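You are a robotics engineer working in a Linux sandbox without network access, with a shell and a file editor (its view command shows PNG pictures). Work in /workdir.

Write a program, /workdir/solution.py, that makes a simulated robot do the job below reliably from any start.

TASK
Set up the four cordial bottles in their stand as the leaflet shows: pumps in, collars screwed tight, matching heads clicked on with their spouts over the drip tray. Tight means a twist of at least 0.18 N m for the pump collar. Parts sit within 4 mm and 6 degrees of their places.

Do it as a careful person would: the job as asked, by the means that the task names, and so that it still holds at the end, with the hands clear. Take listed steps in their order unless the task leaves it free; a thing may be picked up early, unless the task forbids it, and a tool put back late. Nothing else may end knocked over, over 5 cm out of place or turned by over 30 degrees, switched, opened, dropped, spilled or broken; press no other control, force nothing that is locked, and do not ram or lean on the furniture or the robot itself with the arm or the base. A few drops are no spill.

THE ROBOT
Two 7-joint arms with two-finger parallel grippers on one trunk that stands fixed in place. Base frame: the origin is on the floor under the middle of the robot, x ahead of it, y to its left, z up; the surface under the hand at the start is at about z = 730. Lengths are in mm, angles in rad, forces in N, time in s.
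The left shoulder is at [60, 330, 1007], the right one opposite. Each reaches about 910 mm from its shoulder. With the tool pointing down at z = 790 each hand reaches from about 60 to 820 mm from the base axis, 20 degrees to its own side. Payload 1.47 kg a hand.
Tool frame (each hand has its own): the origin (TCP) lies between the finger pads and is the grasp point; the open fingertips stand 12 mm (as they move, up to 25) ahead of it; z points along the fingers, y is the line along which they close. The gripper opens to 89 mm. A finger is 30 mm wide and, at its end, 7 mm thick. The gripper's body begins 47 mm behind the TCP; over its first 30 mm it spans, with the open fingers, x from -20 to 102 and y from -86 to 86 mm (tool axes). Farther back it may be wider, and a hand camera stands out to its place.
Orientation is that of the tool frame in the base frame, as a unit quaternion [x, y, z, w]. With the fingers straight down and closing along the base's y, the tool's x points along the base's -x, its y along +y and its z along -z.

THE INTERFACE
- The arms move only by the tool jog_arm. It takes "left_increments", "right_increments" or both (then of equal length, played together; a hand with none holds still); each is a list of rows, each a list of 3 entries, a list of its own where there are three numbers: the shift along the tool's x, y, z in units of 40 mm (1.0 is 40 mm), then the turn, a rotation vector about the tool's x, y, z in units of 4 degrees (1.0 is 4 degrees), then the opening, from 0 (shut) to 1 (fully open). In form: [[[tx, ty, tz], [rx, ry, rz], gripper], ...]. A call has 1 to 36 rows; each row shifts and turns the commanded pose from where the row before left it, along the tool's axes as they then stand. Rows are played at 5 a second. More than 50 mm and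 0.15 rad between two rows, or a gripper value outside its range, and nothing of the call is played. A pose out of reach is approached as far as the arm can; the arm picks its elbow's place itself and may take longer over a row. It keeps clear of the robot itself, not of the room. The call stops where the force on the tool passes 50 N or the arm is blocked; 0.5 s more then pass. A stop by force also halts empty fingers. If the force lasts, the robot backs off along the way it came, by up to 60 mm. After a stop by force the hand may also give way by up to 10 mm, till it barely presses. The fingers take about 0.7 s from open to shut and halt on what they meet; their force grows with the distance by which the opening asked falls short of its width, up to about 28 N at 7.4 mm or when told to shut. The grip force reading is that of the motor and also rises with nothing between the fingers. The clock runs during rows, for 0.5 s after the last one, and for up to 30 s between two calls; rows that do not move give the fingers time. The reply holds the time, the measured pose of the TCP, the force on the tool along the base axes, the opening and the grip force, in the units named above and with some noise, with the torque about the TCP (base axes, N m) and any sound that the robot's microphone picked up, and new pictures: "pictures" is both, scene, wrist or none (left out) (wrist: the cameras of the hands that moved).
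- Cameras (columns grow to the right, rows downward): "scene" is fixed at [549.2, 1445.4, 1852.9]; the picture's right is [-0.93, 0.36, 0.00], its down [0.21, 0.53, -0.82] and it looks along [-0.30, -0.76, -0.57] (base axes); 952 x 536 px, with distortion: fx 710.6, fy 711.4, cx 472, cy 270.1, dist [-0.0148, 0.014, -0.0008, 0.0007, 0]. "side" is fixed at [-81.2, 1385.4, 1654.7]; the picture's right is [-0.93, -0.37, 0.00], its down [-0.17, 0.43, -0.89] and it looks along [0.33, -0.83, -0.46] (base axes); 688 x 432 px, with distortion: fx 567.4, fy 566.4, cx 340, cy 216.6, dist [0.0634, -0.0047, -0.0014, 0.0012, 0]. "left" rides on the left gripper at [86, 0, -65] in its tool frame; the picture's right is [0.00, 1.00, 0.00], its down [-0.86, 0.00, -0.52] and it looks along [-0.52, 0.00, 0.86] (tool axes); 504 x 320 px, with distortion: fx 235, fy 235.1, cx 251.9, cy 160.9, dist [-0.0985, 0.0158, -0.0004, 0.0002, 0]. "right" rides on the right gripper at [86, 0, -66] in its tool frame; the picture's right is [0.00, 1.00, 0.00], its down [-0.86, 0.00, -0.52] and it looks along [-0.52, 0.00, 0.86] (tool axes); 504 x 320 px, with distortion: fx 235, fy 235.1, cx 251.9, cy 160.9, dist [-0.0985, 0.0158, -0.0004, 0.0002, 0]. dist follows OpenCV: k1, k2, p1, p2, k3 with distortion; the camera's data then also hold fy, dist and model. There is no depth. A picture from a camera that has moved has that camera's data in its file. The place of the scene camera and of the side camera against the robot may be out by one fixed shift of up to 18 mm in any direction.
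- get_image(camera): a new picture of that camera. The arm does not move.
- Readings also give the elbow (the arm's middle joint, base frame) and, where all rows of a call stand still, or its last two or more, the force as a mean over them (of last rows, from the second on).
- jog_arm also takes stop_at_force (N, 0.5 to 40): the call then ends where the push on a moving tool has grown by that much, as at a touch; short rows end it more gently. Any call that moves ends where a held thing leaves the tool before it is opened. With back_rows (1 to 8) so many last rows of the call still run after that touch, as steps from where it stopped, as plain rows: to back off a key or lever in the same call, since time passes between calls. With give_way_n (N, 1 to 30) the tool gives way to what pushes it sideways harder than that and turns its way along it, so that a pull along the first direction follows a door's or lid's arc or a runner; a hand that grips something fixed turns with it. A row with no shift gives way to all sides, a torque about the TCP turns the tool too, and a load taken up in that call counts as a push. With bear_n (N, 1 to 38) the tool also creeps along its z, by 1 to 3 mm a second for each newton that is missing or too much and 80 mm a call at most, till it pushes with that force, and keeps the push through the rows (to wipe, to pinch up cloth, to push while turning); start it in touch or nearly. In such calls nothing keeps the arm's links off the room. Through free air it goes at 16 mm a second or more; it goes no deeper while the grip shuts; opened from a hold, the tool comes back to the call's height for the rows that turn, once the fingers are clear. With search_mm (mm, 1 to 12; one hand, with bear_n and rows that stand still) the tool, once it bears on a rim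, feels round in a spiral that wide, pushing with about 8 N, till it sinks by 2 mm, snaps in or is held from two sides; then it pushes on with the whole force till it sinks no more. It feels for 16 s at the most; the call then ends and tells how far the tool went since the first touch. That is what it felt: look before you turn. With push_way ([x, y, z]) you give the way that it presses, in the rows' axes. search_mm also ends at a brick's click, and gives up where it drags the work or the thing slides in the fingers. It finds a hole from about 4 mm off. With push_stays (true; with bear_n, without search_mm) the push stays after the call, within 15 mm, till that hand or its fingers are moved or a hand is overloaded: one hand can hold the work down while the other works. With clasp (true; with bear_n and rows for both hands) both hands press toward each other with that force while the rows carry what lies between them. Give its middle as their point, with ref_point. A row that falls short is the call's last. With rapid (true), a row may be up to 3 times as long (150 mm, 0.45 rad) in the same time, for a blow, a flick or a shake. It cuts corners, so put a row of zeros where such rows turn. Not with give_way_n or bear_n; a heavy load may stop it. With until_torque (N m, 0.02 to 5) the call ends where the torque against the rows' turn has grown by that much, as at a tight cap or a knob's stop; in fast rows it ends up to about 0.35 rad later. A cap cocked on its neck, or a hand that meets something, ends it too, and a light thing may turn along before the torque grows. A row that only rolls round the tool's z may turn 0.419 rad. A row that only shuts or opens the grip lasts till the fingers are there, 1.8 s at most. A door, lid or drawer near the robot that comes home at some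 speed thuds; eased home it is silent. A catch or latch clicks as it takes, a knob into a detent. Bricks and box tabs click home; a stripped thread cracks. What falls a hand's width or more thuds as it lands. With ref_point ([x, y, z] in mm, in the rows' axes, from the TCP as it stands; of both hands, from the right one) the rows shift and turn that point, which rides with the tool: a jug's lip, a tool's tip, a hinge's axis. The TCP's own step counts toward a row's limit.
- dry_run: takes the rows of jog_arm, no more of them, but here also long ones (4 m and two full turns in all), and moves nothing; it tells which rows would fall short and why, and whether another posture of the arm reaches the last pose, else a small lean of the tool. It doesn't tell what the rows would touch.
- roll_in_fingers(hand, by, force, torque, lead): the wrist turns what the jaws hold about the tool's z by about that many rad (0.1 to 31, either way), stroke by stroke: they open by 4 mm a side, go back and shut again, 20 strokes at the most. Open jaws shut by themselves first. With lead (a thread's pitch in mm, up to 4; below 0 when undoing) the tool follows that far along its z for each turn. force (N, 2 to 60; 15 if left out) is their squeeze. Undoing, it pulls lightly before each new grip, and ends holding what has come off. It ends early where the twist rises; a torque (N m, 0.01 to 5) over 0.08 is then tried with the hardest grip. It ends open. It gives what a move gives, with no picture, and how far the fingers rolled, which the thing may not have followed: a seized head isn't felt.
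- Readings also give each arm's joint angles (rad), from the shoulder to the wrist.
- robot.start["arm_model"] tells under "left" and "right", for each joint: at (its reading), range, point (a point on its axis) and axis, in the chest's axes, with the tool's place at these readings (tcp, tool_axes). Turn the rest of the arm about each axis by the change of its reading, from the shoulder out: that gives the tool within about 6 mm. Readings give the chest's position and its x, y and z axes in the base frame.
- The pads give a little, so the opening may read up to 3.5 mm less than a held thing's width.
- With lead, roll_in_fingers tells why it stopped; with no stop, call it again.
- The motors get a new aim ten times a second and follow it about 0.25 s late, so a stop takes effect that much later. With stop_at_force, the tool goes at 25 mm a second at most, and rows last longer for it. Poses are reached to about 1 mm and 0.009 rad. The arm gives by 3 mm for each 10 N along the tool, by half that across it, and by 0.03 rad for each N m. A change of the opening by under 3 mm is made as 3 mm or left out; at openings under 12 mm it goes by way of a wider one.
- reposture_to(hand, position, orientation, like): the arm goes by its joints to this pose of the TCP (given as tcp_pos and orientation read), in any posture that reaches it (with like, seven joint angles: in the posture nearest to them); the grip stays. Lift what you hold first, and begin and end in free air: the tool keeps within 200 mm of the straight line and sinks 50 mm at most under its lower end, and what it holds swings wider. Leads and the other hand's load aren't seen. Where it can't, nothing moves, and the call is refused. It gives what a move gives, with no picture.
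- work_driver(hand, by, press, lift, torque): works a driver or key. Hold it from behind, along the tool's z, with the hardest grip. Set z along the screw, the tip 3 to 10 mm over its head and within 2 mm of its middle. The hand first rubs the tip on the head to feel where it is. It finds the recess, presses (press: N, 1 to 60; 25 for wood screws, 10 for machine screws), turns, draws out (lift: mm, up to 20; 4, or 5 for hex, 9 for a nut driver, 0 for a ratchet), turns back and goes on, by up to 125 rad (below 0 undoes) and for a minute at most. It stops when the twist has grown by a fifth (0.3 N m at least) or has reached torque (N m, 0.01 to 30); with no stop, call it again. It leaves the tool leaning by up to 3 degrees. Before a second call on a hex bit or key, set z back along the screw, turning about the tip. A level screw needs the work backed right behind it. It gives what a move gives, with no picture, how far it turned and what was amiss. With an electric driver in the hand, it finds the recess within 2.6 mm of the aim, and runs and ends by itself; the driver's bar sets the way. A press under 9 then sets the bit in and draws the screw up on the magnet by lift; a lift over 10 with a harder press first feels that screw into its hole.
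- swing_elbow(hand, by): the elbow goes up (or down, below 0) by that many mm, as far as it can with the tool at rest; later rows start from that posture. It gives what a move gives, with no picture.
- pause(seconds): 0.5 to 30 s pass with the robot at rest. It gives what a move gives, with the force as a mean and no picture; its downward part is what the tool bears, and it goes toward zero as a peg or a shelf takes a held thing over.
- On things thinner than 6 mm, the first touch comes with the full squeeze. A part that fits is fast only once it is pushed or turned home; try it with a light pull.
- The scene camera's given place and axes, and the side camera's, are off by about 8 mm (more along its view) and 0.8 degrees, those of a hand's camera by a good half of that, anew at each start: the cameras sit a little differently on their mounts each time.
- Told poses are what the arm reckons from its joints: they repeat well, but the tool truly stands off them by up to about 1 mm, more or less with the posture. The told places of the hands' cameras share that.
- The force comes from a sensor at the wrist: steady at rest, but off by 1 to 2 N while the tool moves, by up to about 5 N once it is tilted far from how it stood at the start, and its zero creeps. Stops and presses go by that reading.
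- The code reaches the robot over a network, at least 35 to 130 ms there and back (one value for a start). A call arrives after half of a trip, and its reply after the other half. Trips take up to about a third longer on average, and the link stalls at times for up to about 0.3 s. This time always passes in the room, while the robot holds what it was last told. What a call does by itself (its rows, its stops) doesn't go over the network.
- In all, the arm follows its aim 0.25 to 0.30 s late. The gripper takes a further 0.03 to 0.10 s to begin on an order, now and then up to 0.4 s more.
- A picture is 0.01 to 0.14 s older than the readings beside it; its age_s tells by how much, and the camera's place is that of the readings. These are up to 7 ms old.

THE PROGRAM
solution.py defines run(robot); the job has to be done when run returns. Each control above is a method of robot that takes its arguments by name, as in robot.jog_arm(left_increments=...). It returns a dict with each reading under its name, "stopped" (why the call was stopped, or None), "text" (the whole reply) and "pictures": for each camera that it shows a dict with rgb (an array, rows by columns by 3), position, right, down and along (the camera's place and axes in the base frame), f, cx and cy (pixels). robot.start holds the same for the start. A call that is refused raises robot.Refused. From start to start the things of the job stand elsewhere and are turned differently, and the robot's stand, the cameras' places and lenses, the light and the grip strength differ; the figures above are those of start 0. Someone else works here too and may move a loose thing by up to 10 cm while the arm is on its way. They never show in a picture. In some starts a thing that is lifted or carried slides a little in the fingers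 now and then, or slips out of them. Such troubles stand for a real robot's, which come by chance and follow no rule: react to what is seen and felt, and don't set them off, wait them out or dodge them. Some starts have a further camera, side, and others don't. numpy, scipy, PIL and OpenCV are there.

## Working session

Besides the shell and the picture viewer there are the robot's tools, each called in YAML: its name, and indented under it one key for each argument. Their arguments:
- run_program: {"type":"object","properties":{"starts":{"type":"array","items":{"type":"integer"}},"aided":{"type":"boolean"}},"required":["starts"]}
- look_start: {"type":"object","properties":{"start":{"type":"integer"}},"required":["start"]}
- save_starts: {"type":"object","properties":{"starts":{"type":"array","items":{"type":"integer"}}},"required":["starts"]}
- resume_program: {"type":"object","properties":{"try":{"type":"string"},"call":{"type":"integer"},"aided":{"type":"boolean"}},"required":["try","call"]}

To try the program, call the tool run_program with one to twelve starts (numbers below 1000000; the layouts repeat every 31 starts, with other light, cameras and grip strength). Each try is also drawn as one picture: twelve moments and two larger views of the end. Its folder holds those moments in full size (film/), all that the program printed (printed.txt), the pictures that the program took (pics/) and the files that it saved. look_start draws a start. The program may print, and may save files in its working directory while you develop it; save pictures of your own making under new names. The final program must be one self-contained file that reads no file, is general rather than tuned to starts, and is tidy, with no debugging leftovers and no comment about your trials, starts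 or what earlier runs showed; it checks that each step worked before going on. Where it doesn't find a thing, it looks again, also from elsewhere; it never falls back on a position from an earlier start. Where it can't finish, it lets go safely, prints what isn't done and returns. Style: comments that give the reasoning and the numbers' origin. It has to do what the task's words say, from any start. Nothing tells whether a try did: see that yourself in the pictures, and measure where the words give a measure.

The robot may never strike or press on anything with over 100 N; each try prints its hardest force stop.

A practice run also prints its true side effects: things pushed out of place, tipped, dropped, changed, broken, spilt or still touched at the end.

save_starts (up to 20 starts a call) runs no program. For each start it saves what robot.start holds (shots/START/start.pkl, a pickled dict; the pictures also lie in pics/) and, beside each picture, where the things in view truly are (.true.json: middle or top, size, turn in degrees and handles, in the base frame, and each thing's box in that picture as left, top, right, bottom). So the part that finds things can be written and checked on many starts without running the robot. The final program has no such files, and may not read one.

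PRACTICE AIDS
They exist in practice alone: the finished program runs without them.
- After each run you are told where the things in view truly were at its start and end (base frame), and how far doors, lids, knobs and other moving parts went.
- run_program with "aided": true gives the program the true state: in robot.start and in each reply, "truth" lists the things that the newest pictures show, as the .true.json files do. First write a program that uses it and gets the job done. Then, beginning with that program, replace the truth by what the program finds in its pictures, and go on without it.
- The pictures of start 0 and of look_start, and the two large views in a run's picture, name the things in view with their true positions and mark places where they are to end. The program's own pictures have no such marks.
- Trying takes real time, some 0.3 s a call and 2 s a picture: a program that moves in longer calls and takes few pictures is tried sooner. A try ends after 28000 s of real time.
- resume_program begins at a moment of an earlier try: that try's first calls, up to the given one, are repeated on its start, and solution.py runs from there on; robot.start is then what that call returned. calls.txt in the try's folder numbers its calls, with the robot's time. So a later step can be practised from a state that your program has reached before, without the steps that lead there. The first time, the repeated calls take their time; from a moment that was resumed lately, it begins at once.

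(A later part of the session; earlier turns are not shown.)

```bash
cd /workdir; cat src/p4_hands.py; cat t71.py
```

```text
# ---------------------------------------------------------------- grasping

# The tool's pose in the part's frame; `frame` has y across the pads and z along the band that they take.
Grasp = collections.namedtuple("Grasp", "cost width pose frame by_foot rough")
# The tool's pose on a part, and the direction that it comes from and leaves in.
Stance = collections.namedtuple("Stance", "cost arm grasp tool way", defaults=[None] * 4)
NO_STANCE = Stance(np.inf)

# Bands that the pads can take: frame, width, lower and upper end, turns of the hand.
# Parts that lie the wrong way up are taken by the foot, which leaves their top to the other hand.
# Bands across a part's axis give a rough hold, which only serves to lift it out of a corner.
FOOT, ACROSS = turn("y", 180), turn("x", 90)
BANDS = {BOTTLE: [(shift(), 52, 85, 114, [0]), (shift(), 52, 62, 91, [0]), (FOOT, 52, -55, -26, [0]),
                  (FOOT, 64.5, -55, -26, [30, 45, 60]), (FOOT, 59, -55, -26, [15, 75])],    # by its corners
         PUMP: [(shift(), 15, 127, 142, [0]), (FOOT, 16.6, -116, -106, [0]),
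                (FOOT, 6.4, -72, -68, [0]), (FOOT, 6.4, -47, -43, [0])],                    # by its tube
         COLLAR: [(shift(), 35.6, 5, 19, [0]), (FOOT, 35.6, -8, 0, [0]),
                  (shift(z=9.5) @ ACROSS, 19, -6, 6, [0])],                                 # by its ends
         HEAD: [(shift(), 25.6, 11, 25, range(10, 360, 20)), (FOOT, 21.5, -7, 0, range(0, 360, 15)),
                *((shift(z=12.5) @ side, 25, -3, 5, [0, 180]) for side in (ACROSS, inv(ACROSS))),
                (shift(z=18.8) @ ACROSS, 5.7, 26, 38, range(0, 360, 30))],                  # by its spout
         STAND: [(shift(y=POCKET_Y), 16, 40, 56, [90, 270]),        # the wall between two pockets, or an end
                 *((shift(x, POCKET_Y), 79, 30, 56, [0, 180]) for x in (-130, 130))],
         RACK: [(shift(), 30, 112, 130, [0])]}
ALIKE = {BOTTLE: 90, PUMP: 20, COLLAR: 15, HEAD: 360, STAND: 360, RACK: 180}    # turns that change nothing
DEPTH = {BOTTLE: 40, PUMP: 122, COLLAR: 48, HEAD: 11}       # from first overlap to the seat
GAPE = 16           # how much wider than a part the fingers open
HOVER = 65          # how far from a part a hand stops to look
RAKE = 50           # how far a part is drawn out of a corner: half the hand's width
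BACK_OFF = collections.defaultdict(lambda: 40, {BOTTLE: 90})    # a bottle's top is up to 80 above the fingertips


def mat_of(rack):
    """The rack's pose, turned so that its mat lies toward -y. The two are one piece;
    the mat is 280 wide and reaches 260 toward the robot."""
    return rack @ turn("z", 180 * (rack[0, 1] < 0))


def cheapest(stances):
    return min(stances, key=lambda stance: stance.cost, default=NO_STANCE)


@functools.lru_cache(None)
def grasps(shape):
    """Ways to hold a shape, plainest first. The hand may lean about the line that it closes
    along, or stand back or aside; the pads' lowest corner never passes the band's lower end."""
    found = []
    for rank, (origin, width, low, high, spins) in enumerate(BANDS[shape]):
        by_foot, rough, half = origin is FOOT, abs(origin[2, 2]) < 0.5, (high - low) / 2
        leans = range(-90, 91 if by_foot or rough else 31, 15)
        offsets = [(0, 0), (5, 0), (2, -9), (2, 9)] if rough else [(0, 0)] if by_foot else [(0, 0), (3, 0), (6, 0)]
        for spin, lean, (back, aside) in itertools.product(spins, leans, offsets):
            sine, cosine = np.sin(np.radians(lean)), np.cos(np.radians(lean))
            x = (14.6 - half) * sine        # a pad is 29.2 wide and ends 1.4 short of the tip
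            height = low + max(half, half * cosine + (14.6 - abs(x)) * abs(sine))
            frame = origin @ shift(z=height) @ turn("z", spin)
            pose = frame @ tool_at(0, 0, 0, 0, lean) @ shift(aside - x, 0, 1.4 + half - back - tip_of(width))
            cost = max(lean / 3, -lean / 5) + 1.5 * back + abs(aside) / 2 + 6 * rank
            cost += 80 if rough else (shape is HEAD) * (spin % 180 - 90) ** 2 / 150
            in_pockets = shape is STAND and rank == 0       # which its model leaves out
            if in_pockets or hand_shape(round(width + 4)).gap(apply(inv(pose), shape.skin)).min() > 1:
                found.append(Grasp(cost, width, pose, frame, by_foot, rough))
    return sorted(found, key=lambda grasp: grasp.cost)


@functools.lru_cache(None)
def rakes():
    """Poses of the shut hand, upright or tilted any way, with the edge that leads along x at the origin."""
    poses = []
    for tilt, yaw in itertools.product((0, 20, 40, 60), range(0, 360, 90)):
        for toward in range(0, 360, 45) if tilt else [0]:
            pose = turn("zyz", (-toward, tilt, toward)) @ tool_at(0, 0, 0, yaw)
            x, y, z = apply(pose, hand_shape(0).points).T
            low = z < z.min() + 4
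            poses.append(shift(-x[low].max(), -y[low].mean(), -z.min()) @ pose)
    return np.array(poses)


class Hands(Scene):
    """Taking things, and bringing them into a hold that suits the place they go to."""

    def __init__(self, robot):
        super().__init__(robot)
        self.spots = []     # where parts have stood level, so that another can be set there

    def stance(self, arm, grasp, part, pose, rise=HOVER, slanted=False, obstacles=None):
        """The best way to have the hand on a part at that pose, with a straight way of
        `rise` to it: from above or, if it may be `slanted`, along the fingers."""
        if obstacles is None:
            obstacles = self.known(part)
        tools = [pose @ turn("z", spin) @ grasp.pose for spin in range(0, 360, ALIKE[part.shape])]
        options = [(tool, UP) for tool in tools if tool[2, 2] < 0.1]
        options += [(tool, -tool[:3, 2]) for tool in tools if slanted and -0.99 < tool[2, 2] < 0.1]
        if not options:
            return NO_STANCE
        poses = np.array([[raised(tool, h, way) for h in np.linspace(0, rise, 5)] for tool, way in options])
        joints, reached = arm.solve(poses.reshape(-1, 4, 4))
        joints = joints.reshape(-1, 5, 7)
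        usable = np.flatnonzero(reached.reshape(-1, 5).all(1) & (np.ptp(joints[..., 6], axis=1) < 1))
        room, opening = np.full(len(options), 12.0), min(grasp.width + GAPE, OPEN)
        floor = np.clip(part.at(pose).lowest, TABLE - 3 if tilt_of(pose) > 60 else MAT, TABLE + TRAY)
        for level in range(5):
            if len(usable):
                room[usable] = np.minimum(
                    room[usable], self.clearance(arm, joints[usable, level], opening, obstacles, floor))
                usable = usable[room[usable] > 2.5]
        top = part.at(pose).middle + 0.4 * part.shape.high[2] * max(pose[2, 2], 0) * UP
        cost = (12 - room) ** 2 / 6 + 0.3 * abs(joints[:, 0, 6]) + 12 * unsteady(joints).max(1) \
            + 10 * self.hidden(top, (poses[:, 3] @ arm.mount)[:, :3, 3], obstacles)
        for tool in part.failed:
            cost += 8 * ramp(norm((poses[:, 0] - tool) @ (40, 0, -40, 1)), 40, 0)
        return cheapest(Stance(cost[i], arm, grasp, *options[i]) for i in usable)

    def placing(self, arm, grasp, part, goal):
        if grasp.by_foot or grasp.rough:
            return NO_STANCE
        return self.stance(arm, grasp, part, goal, DEPTH[part.shape] + 25)

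    def plan(self, part, pose, goal=None, detours=True, limit=np.inf):
        """How to take a part at that pose so that it gets to the goal most simply: straight
        there, or else by way of the table or of the other hand."""
        best = Stance(limit)
        seated = pose[2, 3] > MAT + 4 and tilt_of(pose) < 10
        rise = max(HOVER, seated * (DEPTH.get(part.shape, 0) + 15))
        for grasp, arm in itertools.product(grasps(part.shape), self.arms):
            if grasp.cost + 60 * grasp.by_foot >= best.cost:
                continue
            stance = self.stance(arm, grasp, part, pose, rise, not seated)
            cost = grasp.cost + stance.cost
            if goal is not None and cost < best.cost:
                detour = 60 if grasp.by_foot else 20 if grasp.rough or grasp.pose[2, 2] < -0.4 else np.inf
                cost += min(self.placing(arm, grasp, part, goal).cost, detour if detours else np.inf)
            if cost < best.cost:
                best = stance._replace(cost=cost)
        return best if best.arm else NO_STANCE

    def review(self, part, views):
        """Correct a loose part's pose from close views. It may have been moved between them, so
        the newest one that shows its place has to bear it out by itself as well. But glare can hide
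        it close up: if a look round has found it again just where it was missed, it is there."""
        if part.base:
            self.refit(part.base, views)
        before, group, others = part.middle, [part] + self.riders(part), self.known(*(arm.load for arm in self.arms))
        newest = [view for view in views if len(outline(part, view, others)[0]) > 40][-1:] or views
        missed = not self.refit(part, views) or norm(part.middle - before) > 8 \
            or agreement(group, newest, others) < agreement(group, views, others) / 2
        if missed and norm(part.missed_at - before) > 5:
            part.missed_at = before
            raise Mishap(f"the {part.name} is not where it was")

    def take(self, part, stance, review):
        """Close the fingers on a part, looking twice on the way. False if the part
        turns out to lie so differently that the grasp has to be chosen anew."""
        _, arm, grasp, tool, way = stance
        planned, views = part.pose, []
        on_part = inv(planned) @ tool
        part.failed.append(tool)
        arm.grip(grasp.width + GAPE)
        self.travel(arm, raised(tool, HOVER, way))
        for height in (28, 0):
            views.append(self.view(arm))
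            review(part, views)
            aim = part.pose @ on_part
            if norm(to_step(inv(tool) @ aim) * (1, 1, 1, 70, 70, 40)) > 8:
                arm.jog(raised(tool, HOVER, way))
                return False
            arm.jog(raised(aim, height, way), stop_at_force=TOUCH)
            if norm((arm.pose - raised(aim, height, way))[:3, 3]) > 3.5:
                arm.jog(raised(tool, HOVER, way))
                raise Mishap(f"the fingers met something on their way to the {part.name}")
        arm.grip(0)
        if abs(arm.width - grasp.width) > 3:
            arm.grip(0)         # the fingers start late now and then
        if abs(arm.width - grasp.width) > 3:
            if arm.width > EMPTY:       # shut fingertips may rest on the part, and would drag it as they open
                arm.grip(max(arm.width, grasp.width) + GAPE)
            arm.jog(raised(aim, HOVER, way))
            raise Mishap(f"the fingers did not close on the {part.name}")
        # The pads have centred and squared the part; in the other ways it is as last seen.
        arm.hold = from_step(to_step(inv(arm.pose) @ aim) * (1, 0, 1, 0, 1, 0)) @ inv(grasp.pose)
        arm.load, arm.grasp, part.base = part, grasp, None
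        part.failed.clear()
        return True

    @staticmethod
    def let_go(arm, way=UP):
        """Open and draw back till the fingers are clear of the part."""
        shape, arm.load = arm.load and arm.load.shape, None
        arm.grip(arm.grasp.width + GAPE)
        arm.jog(raised(arm.pose, BACK_OFF[shape], way))

    def slide(self, thing, goal):
        """Draw the stand, or the rack with its mat, a little way along the table."""
        for _ in range(3):
            around = self.known(thing, *self.riders(thing))
            stances = (self.stance(arm, grasp, thing, thing.pose) for grasp in grasps(thing.shape)
                       for arm in self.arms if self.stance(arm, grasp, thing, goal, obstacles=around).arm)
            stance = cheapest(itertools.islice((stance for stance in stances if stance.arm), 4))
            if stance.arm:
                self.park(self.other_arm(stance.arm))
                if self.take(thing, stance, self.review):
                    stance.arm.load = None      # it is never lifted
                    stance.arm.jog(goal @ inv(thing.pose) @ stance.arm.pose, stop_at_force=20)
                    self.let_go(stance.arm)
                    self.move(thing, goal)
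                    self.survey()
                    return

    def ways_out(self, part):
        """Free directions for a part, each with a cost for the room that a hand would lack after the move."""
        others, ways, gone = self.known(part), ring(1, 0), np.linspace(0, RAKE, 8)[:, None]
        paths = apply(part.pose, part.shape.skin) + gone[..., None, None] * ways[:, None]
        gaps = self.gaps(paths, others)
        free = (gaps > min(gaps[0, 0], 0) - 1 - 0.1 * gone).all(0)      # it may glance along a wall
        room = self.gaps(paths[-1, :, ::4, None] + np.outer((25, 60, 100), UP), others, 80.0).mean(1)
        in_mat = apply(inv(mat_of(self.rack.pose) @ shift(0, -120, TABLE - MAT)), paths[-1])
        shoves_mat = (abs(in_mat) < (140, 140, MAT - TABLE - 1)).all(-1).any(-1)
        cost = 4 * self.peril(paths[-1]) + 2 * ways[:, 0] + (80 - room) / 3 + 20 * shoves_mat
        return [(cost[i], ways[i]) for i in np.argsort(cost) if free[i]]

    def stroke(self, part):
        """The best start for raking a part out, with the whole move as its way. The fingertips
        come down behind the part or, for lack of room, on its far shoulder or on its back."""
        others, floor, best = self.known(part), min(part.lowest, TABLE + TRAY) - 1, NO_STANCE
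        # What share of the move is made, and how far the hand is raised and drawn back.
        stages = (0, 0, 0), (0, 25, 0), (0, 25, 40), (0.3, 0, 0), (0.65, 0, 0), (1, 0, 0), (1, 25, 40)
        length = part.shape.high[2]
        axis = apply(part.pose, np.outer(np.linspace(0, length, int(length / 40) + 3)[1:-1], UP))
        for (lack, way), point in itertools.product(self.ways_out(part)[::3], axis):
            top, back = (min(200 - 200 / part.nearness(point + 200 * out, point[None], 0)[0], 30)
                         for out in (UP, -way))
            for (risk, behind, above), arm in itertools.product(
                    ((0, back + 4, -3), (5, 0.6 * back, top / 2), (12, -5, top - 3)), self.arms):
                # Chance has a say, so that a stroke that did nothing is not simply repeated.
                cost = lack + risk + norm(point - part.middle) / 15 + 12 * (1 + rakes()[:, 2, 2]) \
                    + 2 * abs(rakes()[:, 0, 0]) + np.random.uniform(0, 4)
                start = point - behind * way + max(above, floor + 3 - point[2]) * UP
                tools = shift(*start) @ turn("z", np.degrees(np.arctan2(way[1], way[0]))) @ rakes()
                move, usable = (max(behind, 0) + RAKE) * way, np.flatnonzero(cost < best.cost)
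                for share, rise, off in stages:
                    if len(usable):
                        joints, reached = arm.solve(shift(*share * move + rise * UP) @ tools[usable] @ shift(z=-off))
                        usable = usable[reached & (self.clearance(arm, joints, 0, others, floor) > 2.5)]
                best = cheapest([best, *(Stance(cost[i], arm, None, tools[i], move) for i in usable)])
        return best

    def rake(self, part):
        """Draw a part that lies in a corner into the open with the shut fingertips, if that can be done."""
        _, arm, _, tool, move = NO_STANCE if part.base else self.stroke(part)
        if arm:
            self.park(self.other_arm(arm))
            arm.grip(0)
            self.travel(arm, raised(tool, 25) @ shift(z=-40))
            if not arm.jog(raised(tool, 25), stop_at_force=TOUCH)["stopped"]:
                # In rows of 1 mm, so as not to flick it away. On its back they need a push of some 4 N.
                if arm.play([raised(tool, -z) for z in range(26)], stop_at_force=TOUCH / 2)["stopped"]:
                    arm.jog(raised(arm.pose, -1.5))
                weight = arm.read("force")
                for _ in range(7):      # a part that jams pushes the fingers up, which does not stop a level move
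                    stopped = arm.jog(shift(*move / 7) @ arm.pose, stop_at_force=TOUCH + 4)["stopped"]
                    if stopped or norm(arm.read("force") - weight) > TOUCH + 4:
                        break
            arm.jog(raised(arm.pose, 25) @ shift(z=-40), stop_at_force=TOUCH + 4)
            part.lay, part.pose, part.failed = part.pose, None, []
            raise Mishap(f"the {part.name} had to be raked out")

    def pick(self, part, goal):
        for _ in range(4):
            stance = self.plan(part, part.pose, goal)
            if not stance.arm:
                break
            arm = stance.arm
            self.park(self.other_arm(arm))
            if self.take(part, stance, self.review):
                part.lay, tool, width = part.pose, arm.pose, arm.width
                seated = part.pose[2, 3] > MAT + 4 and tilt_of(part.pose) < 10
                if abs(part.pose[2, :3]).max() > 0.999 and part.lowest < MAT + 2:
                    self.spots.append(np.r_[(part.pose @ (0, 0, part.shape.high[2] / 2, 1))[:2], part.lowest])
                if arm.jog(raised(arm.pose, max(HOVER, seated * (DEPTH[part.shape] + 15)), stance.way))["stopped"]:
                    raise Mishap(f"lifting the {part.name} failed")
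                if abs(arm.width - width) > 1 and not seated:       # it hangs by an edge: back down with it
                    arm.jog(tool, stop_at_force=TOUCH / 2)
                    self.let_go(arm, stance.way)
                    raise Mishap(f"the {part.name} has slid in the fingers")
                self.view(arm)
                return
        raise Mishap(f"no hand can get at the {part.name}")

    def free_places(self, part, keep_free):
        """Lists of poses that a part could be left at, the best list first: standing, which a pump
        does in the rack, then in another plain rest, then just as it lay."""
        mat = mat_of(self.rack.pose)
        spots = [(mat @ (x, y, 0, 1))[:3] for y in (-130, -80, -180) for x in (0, 50, -50, 100, -100)]
        spots += [spot for spot in self.spots if abs(apply(inv(mat), spot[None])[0, 0]) > 170]

        def free(poses, base=None):
            around = [*self.known(part, base), *keep_free]
            return [pose for pose in poses if self.gaps(apply(pose, part.shape.skin)[None], around) > 20]

        if part.shape is PUMP:
            yield free([self.rack.pose @ shift(x, 0, 8) for x in SLOT_X], self.rack)
        else:
            yield free([shift(*spot) @ turn("z", yaw_of(self.stand.pose) + yaw)
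                        for spot in spots for yaw in range(0, ALIKE[part.shape], 45)])
        for ways in ([rest for rest, _ in RESTS[part.shape][1:]], [part.lay]):
            yield free([shift(*spot) @ turn("z", yaw) @ shift(*-lying.middle[:2], -lying.lowest) @ lying.pose
                        for spot in spots for lying in map(part.at, ways) for yaw in range(0, 360, 60)])
        yield [part.lay]

    def set_down(self, arm, goal, keep_free=()):
        """Leave the held part on a free place, so that it can go to the goal from there."""
        part, best = arm.load, NO_STANCE
        rise = DEPTH[PUMP] + 25 if part.shape is PUMP else HOVER
        for rank, poses in enumerate(self.free_places(part, keep_free)):
            for pose in poses:
                if best.cost > 4 and (stance := self.stance(arm, arm.grasp, part, pose, rise)).cost < best.cost:
                    onward = min(self.plan(part, pose, goal, False, min(best.cost - stance.cost, 20)).cost, 50)
                    best = cheapest([best, stance._replace(cost=stance.cost + onward)])
            if best.arm:
                break
        else:
            raise Mishap(f"there is no place to set the {part.name} down")
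        self.park(self.other_arm(arm))
        self.travel(arm, raised(best.tool, rise))
        self.view(arm)
        tool = best.tool @ inv(arm.grasp.pose) @ inv(arm.hold)
        arm.jog(raised(tool, rise - 20), stop_at_force=TOUCH)
        arm.jog(raised(tool, -8), stop_at_force=TOUCH / 2)
        early = arm.pose[2, 3] > tool[2, 3] + 15
        if early and not part.balked:       # if it does so again after a look round, it is held amiss
            part.balked = True
            arm.jog(raised(tool, rise))
            raise Mishap(f"something is in the way of setting the {part.name} down")
        self.let_go(arm)
        part.pose, part.balked = None, False
        if early or rank:
            raise Mishap(f"the {part.name} may have toppled or rolled where it was set down")
        part.pose, part.base = best.tool @ inv(arm.grasp.pose), self.rack if part.shape is PUMP else None

    def hand_over(self, giver, goal):
        """Hold the part out level between the two arms, for the other hand to take its top."""
        part, taker, best, offer = giver.load, self.other_arm(giver), NO_STANCE, None
        toward = turn("x", -90 if giver.side == "right" else 90)
        poses = np.array([shift(x, 0, 1040) @ toward @ turn("z", roll) @ inv(giver.hold)
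                          for x in (420, 500) for roll in range(0, 360, 30)])
        joints, reached = giver.solve(poses)
        reached &= giver.solve(poses @ shift(z=-BACK_OFF[part.shape]), 0.3)[1]
        opened = Thing("hand", hand_shape(round(giver.width + GAPE)))
        for tool in poses[reached & (self.room(giver, joints) > 15) & (unsteady(joints) < 1)]:
            obstacles = self.known(part) + [giver.hand().at(tool), opened.at(tool)]
            for grasp in grasps(part.shape):
                if grasp.cost < min(best.cost, 10) and grasp.pose[2, 2] < -0.99:
                    stance = self.stance(taker, grasp, part, tool @ giver.hold, HOVER, True, obstacles)
                    if grasp.cost + stance.cost < best.cost:
                        best, offer = stance._replace(cost=grasp.cost + stance.cost), tool
        if not best.arm:
            raise Mishap(f"the hands cannot pass the {part.name}")

        def review(part, views):
            others = self.known(part) + [giver.hand()]
            seen = fitted(part, views, shift(*part.middle), [2] * 3 + [0.02] * 3, others)
            dev_fit("offer", part, seen, [agreement(seen, views, others)], views, others)  #DEV
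            part.pose = seen.pose

        self.park(taker)
        self.travel(giver, offer)
        self.view(giver)
        if self.take(part, best._replace(way=-best.tool[:3, 2]), review):
            self.let_go(giver, -giver.pose[:3, 2])
            self.park(giver)
            self.view(taker)

    def fetch(self, part, goal):
        """Get a part into a hand that can set it at the goal, and give the stance for that."""
        for _ in range(8):
            arm = self.holder(part)
            if arm is None:
                self.pick(part, goal)
            elif arm.grasp.by_foot:
                self.hand_over(arm, goal)
            else:
                stance = self.placing(arm, arm.grasp._replace(pose=inv(arm.hold)), part, goal)
                if stance.arm:
                    return stance
                self.set_down(arm, goal)
        raise Mishap(f"the {part.name} could not be got into a good hold")
# close looks at heads: the right way up against the wrong one, at the believed level and at the other level
exec(open('/workdir/ld.py').read().split('if __name__')[0])
H=pickle.load(open('v/heads.pkl','rb'));part=int(sys.argv[1])
H=[h for h in H if h[3]>170]+[h for h in H if 15<h[3]<170]+[h for h in H if h[3]<5][::3]
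FLIP=shift(z=25)@turn('y',180)
for k,(i,run,ns,tb,tt) in enumerate(H):
    if k%2!=part: continue
    V=[shot(run,n) for n in ns[:2]];S=Job.__new__(Job);S.arms=[];S.things=V[0].T;S.stand,S.rack,S.leaflet=S.things[:3];t=S.things[i];p0=t.pose;row=[]
    for views in (V[:1],V):
        t.pose=p0;a,pa=S.appraise(t,t.pose,views,True);b,pb=S.appraise(t,pa@FLIP,views,True)
        # begun from the wrong belief, 6 mm off in level
        t.pose=raised(pb,6 if t.at(pb).lowest<MAT-3 else -6);c,pc=S.appraise(t,t.pose,views,True);d,pd=S.appraise(t,pc@FLIP,views,True)
        row.append('%.2f %+.2f | %.2f %+.2f'%(a,a-b,d,d-c))
    print(run,ns[0],t.colour,tb,tt,'  ||  '.join(row),flush=True)
```

```bash
cd /workdir; cat src/p5_job.py
```

```text
# ---------------------------------------------------------------- the job

HEIGHT = {BOTTLE: 0, PUMP: 20, COLLAR: 128, HEAD: 171.5}    # of each foot, over the bottle's
ENTERED = {BOTTLE: 20, PUMP: 20, COLLAR: 6, HEAD: 8}        # caught on a rim, a part stands higher than that
TURNS, PITCH, THREAD = 4 * np.pi, 3, 6      # a collar's travel: two turns of 3 mm
TIGHT = 0.25        # N m: the 0.18 asked for, with a margin of twice the sensor's noise
SQUARE = 4          # degrees: the 6 allowed, less what the pictures may be off by
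ROUNDS = 12         # so many in a row may get no further before the job is given up


class Job(Hands):
    def __init__(self, robot):
        super().__init__(robot)
        self.pockets = {}                                   # colour: x along the stand
        self.orders = [list(COLOURS) for _ in range(4)]     # the colours, as they are taken in each step
        self.home = {}                                      # where the stand and the rack stood at first
        self.stacks = {colour: [] for colour in COLOURS}    # the parts fitted so far
        self.turned = collections.Counter()                 # rad, for each colour's collar
        self.tight, self.clicked = set(), set()             # colours

    def read_labels(self, views):
        """Each pocket has its cordial's colour on a label above the tray. Where the labels
        show too poorly to say otherwise, the leaflet's order holds."""
        votes = 0.1 * np.eye(4)
        for view, (number, x) in itertools.product(views, enumerate(POCKET_X)):
            points = apply(self.stand.pose, np.array(
                [(x + along, -12, z) for along in range(-24, 25, 6) for z in range(32, 49, 4)]))
            if apply(inv(self.stand.pose), view.eye[None])[0, 1] < -100:
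                pixels = view.project(points)[None]
                seen = sample(view.clear, pixels) * ~self.hidden(view.eye, points, self.known(self.stand))
                votes[number] += [np.mean(seen * sample(view.mask(colour), pixels)) for colour in COLOURS]
        log("labels", votes.round(2).tolist())  #DEV
        order = max(itertools.permutations(range(4)), key=lambda order: votes[range(4), order].sum())
        self.pockets = {COLOURS[colour]: x for colour, x in zip(order, POCKET_X)}

    def seat(self, shape, colour):
        """Where a part belongs: on the axis of the two below it, and square with the stand."""
        pose = self.stand.pose @ shift(self.pockets[colour], POCKET_Y, POCKET_FLOOR)
        below = [part for part in self.stacks[colour] if HEIGHT[part.shape] < HEIGHT[shape]][-2:]
        if below:
            pose[:3, 3] = np.mean([part.pose[:3, 3] - HEIGHT[part.shape] * UP for part in below], 0)
        return raised(pose, HEIGHT[shape] + THREAD * (shape is COLLAR and colour not in self.tight))

    def next_parts(self, colour):
        """The parts that could go into this pocket next."""
        parts = ([self.bottles[colour]], self.pumps, self.collars, [self.heads[colour]], [])
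        return [part for part in parts[len(self.stacks[colour])] if part.base is not self.stand]

    def sight(self, colour, views):
        """Correct the poses of the stand and of what is in this pocket from close views. The
        parts start from the middles of their pockets each time, so that no errors add up."""
        for pocket, stack in self.stacks.items():
            for part in stack:
                part.pose = shift(*(self.seat(BOTTLE, pocket) - part.pose)[:2, 3]) @ part.pose
        self.review(self.stand, views)
        for part in self.stacks[colour][-2:]:
            self.refit(part, views)

    def adopt(self, part, colour, views, close=True):
        """Count a part as fitted if the views show it in its seat."""
        seat, top, others = self.seat(part.shape, colour), (0, 0, part.shape.high[2], 1), self.known(part)
        guesses = [fitted(part.at(pose), views, shift(*(pose @ top)[:3]), (2, 2, 0.3, 0.01, 0.01, 0.05), others)
                   for pose in (seat, part.pose, *spun(part.at(seat), views)) if pose is not None]
        seen = max(guesses, key=lambda guess: matched(guess, views, others) + 0.04 * (guess is guesses[0]))
        dev_fit("confirm", part.at(seat), seen, agreement(seen, views, others), views, others)  #DEV
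        if agreement(seen, views, others) < (THERE if close else SEEN) or norm((seen.pose - seat) @ top) > 6:
            return False
        part.pose = shift(*(seen.pose @ top)[:2], seat[2, 3]) @ turn("z", yaw_of(seen.pose))
        part.base = self.stand
        self.stacks[colour].append(part)
        return True

    def check_places(self, things, views):
        """Also look into the stand: a part may have fallen out of its seat, or into it."""
        super().check_places(things, views)
        for colour in self.pockets:
            for part in self.stacks[colour][-1:]:
                fast = colour in {COLLAR: self.tight, HEAD: self.clicked}.get(part.shape, ())
                if not self.refit(part, views) and not fast:
                    part.pose = part.base = None
                    self.stacks[colour].pop()
            for part in self.next_parts(colour):
                near = part.pose is None or norm((part.pose - self.seat(part.shape, colour))[:3, 3]) < 25
                if near and not self.holder(part) and self.adopt(part, colour, views, close=False):
                    break

    def draw_stand_near(self):
        """Screwing needs an upright hand, which reaches 685 from its shoulder at the collars' height.
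        A stand too far off is drawn nearer, but ends within 50 mm and 30 degrees of its first place."""
        shoulders = np.array([arm.pivots[0, :2] for arm in self.arms])
        pockets = np.array([(x, POCKET_Y, 0) for x in POCKET_X])

        def beyond(pose):
            return norm(apply(pose, pockets)[:, None, :2] - shoulders).min(1).max() - 685

        def free(pose):
            way = np.linspace(apply(self.stand.pose, STAND.skin), apply(pose, STAND.skin), 4)[1:]
            return (self.gaps(way, self.known(self.stand, *self.riders(self.stand))) > (0, 4, 8)).all()

        if beyond(self.stand.pose) > 0:
            options = [(10 * max(beyond(pose) + 8, 0) + far + abs(spin), pose)
                       for far in (20, 30, 40) for spin in range(-20, 21, 10) for way in ring(far, 0)
                       if free(pose := self.home[self.stand] @ shift(*way) @ turn("z", spin))]
            if options:
                self.slide(self.stand, min(options, key=lambda option: option[0])[1])

    def clear_way(self, wanted, seat):
        """For a part that no hand can get at: move a loose part that is in the way, or else the rack
        or the part itself. One of its own kind is left, as that will go to its own seat meanwhile."""
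        for part in self.known(self.stand, self.rack, self.leaflet):
            near = norm(part.middle - wanted.middle) < part.radius + wanted.radius + 40
            if near and not part.base and part.shape is not wanted.shape:
                pose, part.pose = part.pose, None
                stance = self.plan(wanted, wanted.pose, seat)
                part.pose = pose
                if stance.arm and self.plan(part, pose).arm:
                    self.move_aside(part, stance.arm.hand().at(stance.tool))
                    return
        behind_rack = apply(inv(mat_of(self.rack.pose)), wanted.middle[None])[0, 1] > 15
        if not (behind_rack and self.draw_rack_near(wanted)):
            self.rake(wanted)
            if not self.draw_rack_near(wanted):
                raise Mishap(f"no hand can get at the {wanted.name}")

    def move_aside(self, part, *keep_free):
        self.pick(part, None)
        self.set_down(self.holder(part), None, keep_free)

    def draw_rack_near(self, wanted):
        """A hand has to lean over the rack to get at a part behind it, which it can't far off.
        The rack's mat is then drawn 38 mm nearer. It ends near the table's edge, so parts
        on the table there are moved first. Tells whether the rack was drawn."""
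        home = mat_of(self.home[self.rack])
        goal = shift(*(raised(home, -38, home[:3, 1]) - self.rack.pose)[:2, 3]) @ self.rack.pose
        if norm((goal - self.rack.pose)[:2, 3]) < 10 or (abs(inv(home) @ wanted.pose)[:2, 3] > (200, 80)).any():
            return False
        for part in self.known(self.stand, self.rack, self.leaflet):
            local = apply(inv(home) @ part.pose, part.shape.skin)
            if part.lowest < MAT - 3 and ((abs(local[:, 0]) < 145) & (local[:, 1] < -230) & (local[:, 2] < 6)).any():
                self.move_aside(part)
        self.slide(self.rack, goal)
        return norm((goal - self.rack.pose)[:2, 3]) < 10

    def install(self, part, colour):
        """Fetch a part, set it into its seat, and see that it stays there."""
        stance = self.fetch(part, self.seat(part.shape, colour))
        arm, stack, depth = stance.arm, self.stacks[colour], DEPTH[part.shape]
        spin = inv(self.seat(part.shape, colour)) @ stance.tool @ arm.hold
        self.clicked.discard(colour)
        self.turned[colour] = 0

        def tool(height):
            return raised(self.seat(part.shape, colour) @ spin @ inv(arm.hold), height)

        def entered():
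            return arm.pose[2, 3] < tool(ENTERED[part.shape])[2, 3]

        self.park(self.other_arm(arm))
        mouth = self.seat(part.shape, colour)[:3, 3] + (depth - 20 * (len(stack) > 1)) * UP
        for attempt in range(3):
            # The part hides its seat at the last, so the first look is from the side.
            views = [self.look_at(arm, mouth, stance.tool, [self.stand] + stack, attempt > 0)]
            self.sight(colour, views)
            self.travel(arm, tool(depth + 25))
            for _ in range(3):
                arm.jog(tool(depth + 14), stop_at_force=TOUCH)
                views.append(self.view(arm))
                self.sight(colour, views)
                if norm((arm.pose - tool(depth + 14))[:3, 3]) < 3:
                    break
            else:
                continue        # it has not come to rest over its seat
            arm.jog(tool(depth + 4), stop_at_force=TOUCH)
            weight = arm.read("force")
            arm.jog(tool(-6), stop_at_force=TOUCH)
            log("  down: left %.1f" % (arm.pose - tool(0))[2, 3], "lateral", (arm.pose - tool(0))[:2, 3].round(1))  #DEV
            if part.shape is HEAD:
                if self.click(arm, tool(0), weight, entered()):
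                    self.clicked.add(colour)
                    break
                self.view(arm)      # the head may have slid up in the fingers
            elif not entered():
                arm.jog(tool(-6), stop_at_force=TOUCH)      # it may only have rubbed
                if attempt and not entered():
                    arm.jog(arm.pose, bear_n=8, search_mm=5, push_way=(-arm.pose[2, :3]).tolist())
            # Seats are met within 3 mm of their height. A part that meets none is looked at once more.
            unseated = part.shape is not HEAD and arm.pose[2, 3] < tool(-4)[2, 3]
            if entered() and (attempt or not unseated):
                break
            arm.jog(raised(arm.pose, (tool(depth + 25) - arm.pose)[2, 3]))
        else:
            self.set_down(arm, self.seat(part.shape, colour))       # for a fresh hold
            raise Mishap(f"the {part.name} does not go into its seat")
        self.ease_off(arm, weight)
        self.let_go(arm)
        if not self.adopt(part, colour, [self.view(arm)]):
            raise Mishap(f"the {part.name} did not stay in its seat")

    def click(self, arm, seated, weight, on_stem):
        """Press a head down its stem till it snaps, which takes up to some 35 N; the first
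        4 mm go with under half of that. The arm bends aside by 0.1 mm for each N, so each
        step also steers it back over the stem."""
        first = arm.pose[2, 3]
        for _ in range(40):
            reply = arm.jog(shift(*0.6 * (seated - arm.pose)[:2, 3], -1.5) @ arm.pose)
            snapped = "snap" in reply["text"] or "click" in reply["text"]
            push, height = norm(arm.read("force") - weight), arm.pose[2, 3]
            on_stem |= height < first - 1.5
            if snapped or reply["stopped"] or push > (43 if on_stem else 19) or height < seated[2, 3] - 5:
                break
        self.ease_off(arm, weight)
        return snapped

    @staticmethod
    def ease_off(arm, weight):
        """Take the push off before letting go, or the hand would spring down."""
        pressed = arm.pose
        for _ in range(5):
            push = (arm.read("force") - weight)[2]
            if push < 4:
                break
            arm.jog(shift(*(pressed - arm.pose)[:2, 3], min(push / 2.5, 5)) @ arm.pose)

    def stand_over(self, colour, grasps):
        """Bring an open hand 14 mm short of its hold on the top part in a pocket, looking
        twice on the way. Gives the arm and the tool's pose for that hold."""
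        part = self.stacks[colour][-1]
        stances = [self.stance(arm, grasp, part, part.pose, 38) for arm in self.arms for grasp in grasps]
        stance = cheapest(s._replace(cost=s.cost + s.grasp.cost + norm((s.tool - s.arm.pose)[:3, 3]) / 50)
                          for s in stances if s.arm)
        if not stance.arm:
            raise Mishap(f"no hand can stand over the {colour} bottle")
        arm, on_part, views = stance.arm, inv(part.pose) @ stance.tool, []
        self.park(self.other_arm(arm))
        arm.grasp = stance.grasp
        arm.grip(stance.grasp.width + GAPE)
        self.travel(arm, raised(stance.tool, 38))
        for height in (26, 14):
            views.append(self.view(arm))
            self.sight(colour, views)
            if arm.jog(raised(part.pose @ on_part, height), stop_at_force=TOUCH)["stopped"]:
                raise Mishap(f"the fingers met something over the {colour} bottle")
        return arm, part.pose @ on_part

    def tighten(self, colour):
        """The collar runs free for two turns and then comes tight within 0.1 rad. At 0.35 N m or
        so the whole stand would turn, so the last of the way is gone slowly and with a push
        that holds the stand down. A collar that binds early is cocked, and is turned back."""
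        collar = self.stacks[colour][2]
        arm, tool = self.stand_over(colour, grasps(COLLAR)[:1])
        sunk = THREAD * min(self.turned[colour] / TURNS, 1)
        if arm.jog(raised(tool, -sunk), stop_at_force=TOUCH)["stopped"]:
            raise Mishap("the fingers met something on their way to a collar")

        def twist(by, pace, torque):
            start = arm.pose
            stopped = arm.jog(start @ from_step([0, 0, PITCH * by / (2 * np.pi), 0, 0, by]), pace,
                              until_torque=torque)["stopped"]
            self.turned[colour] += to_step(inv(start) @ arm.pose)[5]
            return "torque" in (stopped or "")

        if (free := TURNS - 0.8 - self.turned[colour]) > 1:
            self.turned[colour] += arm.call("roll_in_fingers", hand=arm.side, by=free, force=20,
                                            torque=0.07, lead=PITCH)["fingers rolled"]
        for _ in range(8):
            joints = arm.read("joint angles")
            joints[6] = 0       # the wrist turns back to its middle
            arm.jog(arm.pose @ turn("z", yaw_of(inv(arm.pose) @ arm.forward(joints[None])[0][0])))
            arm.grip(0)
            if twist(1.4, 0.04, 0.08):
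                if self.turned[colour] < TURNS - 3:
                    arm.call("roll_in_fingers", hand=arm.side, by=-1 - self.turned.pop(colour), force=28, lead=-PITCH)
                    break
                weight = arm.read("force")
                arm.jog(raised(arm.pose, -3))
                if twist(0.25, 0.01, TIGHT):
                    collar.pose = raised(collar.pose, -THREAD)
                    self.tight.add(colour)
                self.ease_off(arm, weight)
                break
            arm.grip(arm.grasp.width + GAPE)
        self.let_go(arm)
        if colour not in self.tight:
            raise Mishap(f"the {colour} bottle's collar did not come tight")
        self.sight(colour, [self.view(arm)])

    def press_home(self, colour):
        """For a head that slides in the grip before it clicks: press it with the shut fingertips."""
        arm, tool = self.stand_over(colour, grasps(HEAD)[:2])
        seated = shift(*self.seat(HEAD, colour)[:3, 3] - tool[:3, 3]) @ raised(tool, HEAD.high[2] + tip_of(0))
        arm.jog(raised(seated, 18))
        arm.grip(0)
        weight = arm.read("force")
        arm.jog(seated, stop_at_force=TOUCH)
        # A head that stays down on its stem under the full push has clicked unheard.
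        if self.click(arm, seated, weight, True) or arm.pose[2, 3] < seated[2, 3] + 4:
            self.clicked.add(colour)
        arm.jog(raised(seated, 40))
        if colour not in self.clicked:
            raise Mishap(f"the {colour} head does not click")

    def askew(self, colour):
        """By how many degrees a head's spout is off being square to the tray."""
        return wrap(yaw_of(self.heads[colour].pose) - yaw_of(self.stand.pose))

    def aim_spout(self, colour):
        head = self.heads[colour]
        arm, tool = self.stand_over(colour, grasps(HEAD)[:12])
        if arm.jog(tool, stop_at_force=TOUCH)["stopped"]:
            raise Mishap(f"the fingers met something on their way to the {head.name}")
        arm.grip(0)
        arm.jog(head.pose @ turn("z", -self.askew(colour)) @ inv(head.pose) @ arm.pose, 0.04, until_torque=0.12)
        head.pose = head.pose @ turn("z", yaw_of(arm.pose @ inv(tool)))
        self.let_go(arm)
        self.sight(colour, [self.view(arm)])
        if abs(self.askew(colour)) > SQUARE:
            raise Mishap(f"the {head.name}'s spout does not stay square to the tray")

    def put(self, colour):
        """Fit the next part; of parts that are all alike, the one in hand or the easiest."""
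        parts = self.next_parts(colour)
        loose = [part for part in parts if self.holder(part)] or [part for part in parts if part.pose is not None]
        if not loose:
            raise Mishap(f"no {parts[0].name} is to be seen")
        best, cost = loose[0], np.inf
        for arm in self.arms:
            if arm.load not in (None, best):
                self.set_down(arm, None)
        if not self.holder(best):
            for part in loose:
                plan = self.plan(part, part.pose, self.seat(part.shape, colour), limit=cost)
                if plan.arm:
                    best, cost = part, plan.cost
            if cost == np.inf:
                return self.clear_way(best, self.seat(best.shape, colour))
            if len(best.failed) > 2:
                self.rake(best)
        return self.install(best, colour)

    def steps_left(self):
        """What is still to do, in the leaflet's order: the way to do it, the colour, and what is amiss."""
        for level, kind in enumerate(("bottle", "pump", "collar", "head")):
            for colour in self.orders[level]:
                fitted_in = len(self.stacks[colour]) > level
                if not fitted_in:
                    yield self.put, colour, f"the {kind} is not in place"
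                if kind == "collar" and colour not in self.tight:
                    yield self.tighten, colour, "the collar is not tight"
                if kind == "head" and colour not in self.clicked:
                    yield self.press_home, colour, "the head is not clicked on"
                if kind == "head" and fitted_in and abs(self.askew(colour)) > SQUARE:
                    yield self.aim_spout, colour, "the spout is askew"

    def look_round(self):
        for arm in self.arms:
            if not arm.load and arm.opening == 0 and arm.width > EMPTY:     # stopped with a hand on the work
                self.let_go(arm)
        views = self.survey()
        if self.stand.pose is None or self.rack.pose is None:
            raise Mishap("the stand or the pump rack is not to be seen")
        self.home.setdefault(self.stand, self.stand.pose)
        if self.rack not in self.home or norm((self.rack.pose - self.home[self.rack])[:2, 3]) > 48:
            self.home[self.rack] = self.rack.pose       # further off than it is ever drawn, someone has moved it
        if not self.pockets:
            self.read_labels(views)
            # The far pockets come first, while the way is open and there is most choice.
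            # The bottles come from the left, the other parts from the right.
            for order, arm in zip(self.orders, self.arms + 2 * self.arms[1:]):
                order.sort(key=lambda colour: -norm(self.seat(BOTTLE, colour)[:3, 3] - arm.pivots[0]))
        if any(self.steps_left()) and not any(arm.load for arm in self.arms):
            self.draw_stand_near()

    def work(self):
        """Each round begins with a look at everything. The job is done when that shows
        nothing left to do; the hands are then high up and clear."""
        lefts = []
        while len(lefts) <= ROUNDS or min(lefts[-ROUNDS:]) < min(lefts[:-ROUNDS]):
            colour = None
            try:
                self.look_round()
                if not any(self.steps_left()):
                    return
                while any(self.steps_left()):
                    step, colour, _ = next(self.steps_left())
                    step(colour)
            except Mishap as mishap:
                print(f"Looking round again: {mishap}.")
                log("MISHAP", mishap)  #DEV
                if not any(arm.load for arm in self.arms):
                    for order in self.orders:       # the other colours go first, and may clear the way
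                        order.sort(key=lambda other: other == colour)
            lefts.append(len(list(self.steps_left())))

    def leave(self):
        """Set down what is still held, take the hands clear and tell what is not done."""
        for arm in 3 * self.arms:       # a second or third go may get past a mishap
            try:
                if arm.load:
                    self.set_down(arm, None)
                self.park(arm)
            except Mishap as mishap:
                print(f"While leaving: {mishap}.")
        for _, colour, fault in self.steps_left():
            print(f"Not done at the {colour} bottle: {fault}.")


def run(robot):
    job = Job(robot)
    try:
        job.work()
    finally:
        job.leave()
```

```bash
cd /workdir; grep -n "def settle" -A32 src/p2_vision.py; grep -n "def levelled" -A16 src/p2_vision.py; grep -n "TABLE, MAT\|^TABLE\|^MAT" src/*.py | head -20
```

```text
323:def settle(part, views, others, reach=8):
324-    """Fit a part that lies about. It may be tipped from a mat's edge down to the table, which
325-    makes 11 to 22 degrees; a fit within 7 degrees of a plain rest is levelled. Pictures
326-    tell height poorly, so it is only used to choose between the table and a mat."""
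327-    for pixels in (reach, 2):
328-        part = fitted(part, views, shift(*part.middle), (15, 15, 3, 0.15, 0.15, 0.3), others, pixels)
329-    level, tipped = levelled(part)
330-    part = level if tipped < 7 else part
331-    if part.lowest < MAT + 4:
332-        on_mat = part.lowest > TABLE + 3 and not 7 <= tipped < 30
333-        part.pose = raised(part.pose, (MAT if on_mat else TABLE) - part.lowest)
334-    return fitted(part, views, shift(*part.middle), (15, 15, 0, 0, 0, 0.3), others, min(reach, 4))
335-
336-
337-# ---------------------------------------------------------------- searching
338-
339-CELL = 4.0
340-GRID = np.stack(np.meshgrid(np.arange(180, 1140, CELL), np.arange(-760, 800, CELL), indexing="ij"), -1)
341-
342-
343-@functools.lru_cache(None)
344-def probes(shape, number):
345-    """Points in a resting shape and points beside it, as seen from above."""
346-    rest = RESTS[shape][number][0]
347-    if shape is RACK:           # grey on grey: known by the edges of its bar alone
348-        edge = np.array([(x, y, 130) for x in range(-130, 131, 10) for y in (-15, 15)]
349-                        + [(x, y, 130) for x in (-130, 130) for y in range(-12, 13, 3)])
350-        return apply(rest, edge), apply(rest, np.vstack([edge * (1.07, 1.6, 1), edge * (0.93, 0.4, 1)]))
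351-    if shape is LEAFLET:        # only its margin is plain white
352-        margin = np.array([(x, 0, -150) for x in range(-200, 201, 16)]
353-                          + [(x, 0, z) for x in (-207, 207) for z in range(-140, 0, 14)])
354-        return [apply(rest @ LEAFLET_LEAN @ shift(z=156), margin * scale) for scale in (1, 1.08)]
355-    # The stand's tray is not brown, and a pump's thin tube hardly shows.
316:def levelled(part):
317-    """The part turned into the nearest plain rest, and by how many degrees it is tipped from that."""
318-    up = upward(part.shape)[np.argmax(upward(part.shape) @ part.pose[2, :3])]
319-    level = Rotation.align_vectors([UP], [part.pose[:3, :3] @ up])[0].as_rotvec()
320-    return part.at(from_step(np.r_[part.middle, level]) @ shift(*-part.middle) @ part.pose), np.degrees(norm(level))
321-
322-
323-def settle(part, views, others, reach=8):
324-    """Fit a part that lies about. It may be tipped from a mat's edge down to the table, which
325-    makes 11 to 22 degrees; a fit within 7 degrees of a plain rest is levelled. Pictures
326-    tell height poorly, so it is only used to choose between the table and a mat."""
327-    for pixels in (reach, 2):
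328-        part = fitted(part, views, shift(*part.middle), (15, 15, 3, 0.15, 0.15, 0.3), others, pixels)
329-    level, tipped = levelled(part)
330-    part = level if tipped < 7 else part
331-    if part.lowest < MAT + 4:
332-        on_mat = part.lowest > TABLE + 3 and not 7 <= tipped < 30
src/p1_shapes.py:17:TABLE = 730.0               # given
src/p1_shapes.py:18:MAT = TABLE + 6.0           # top of the two grey mats that the parts come on
src/p3_arm.py:524:                          for z in (TABLE, MAT)]
```

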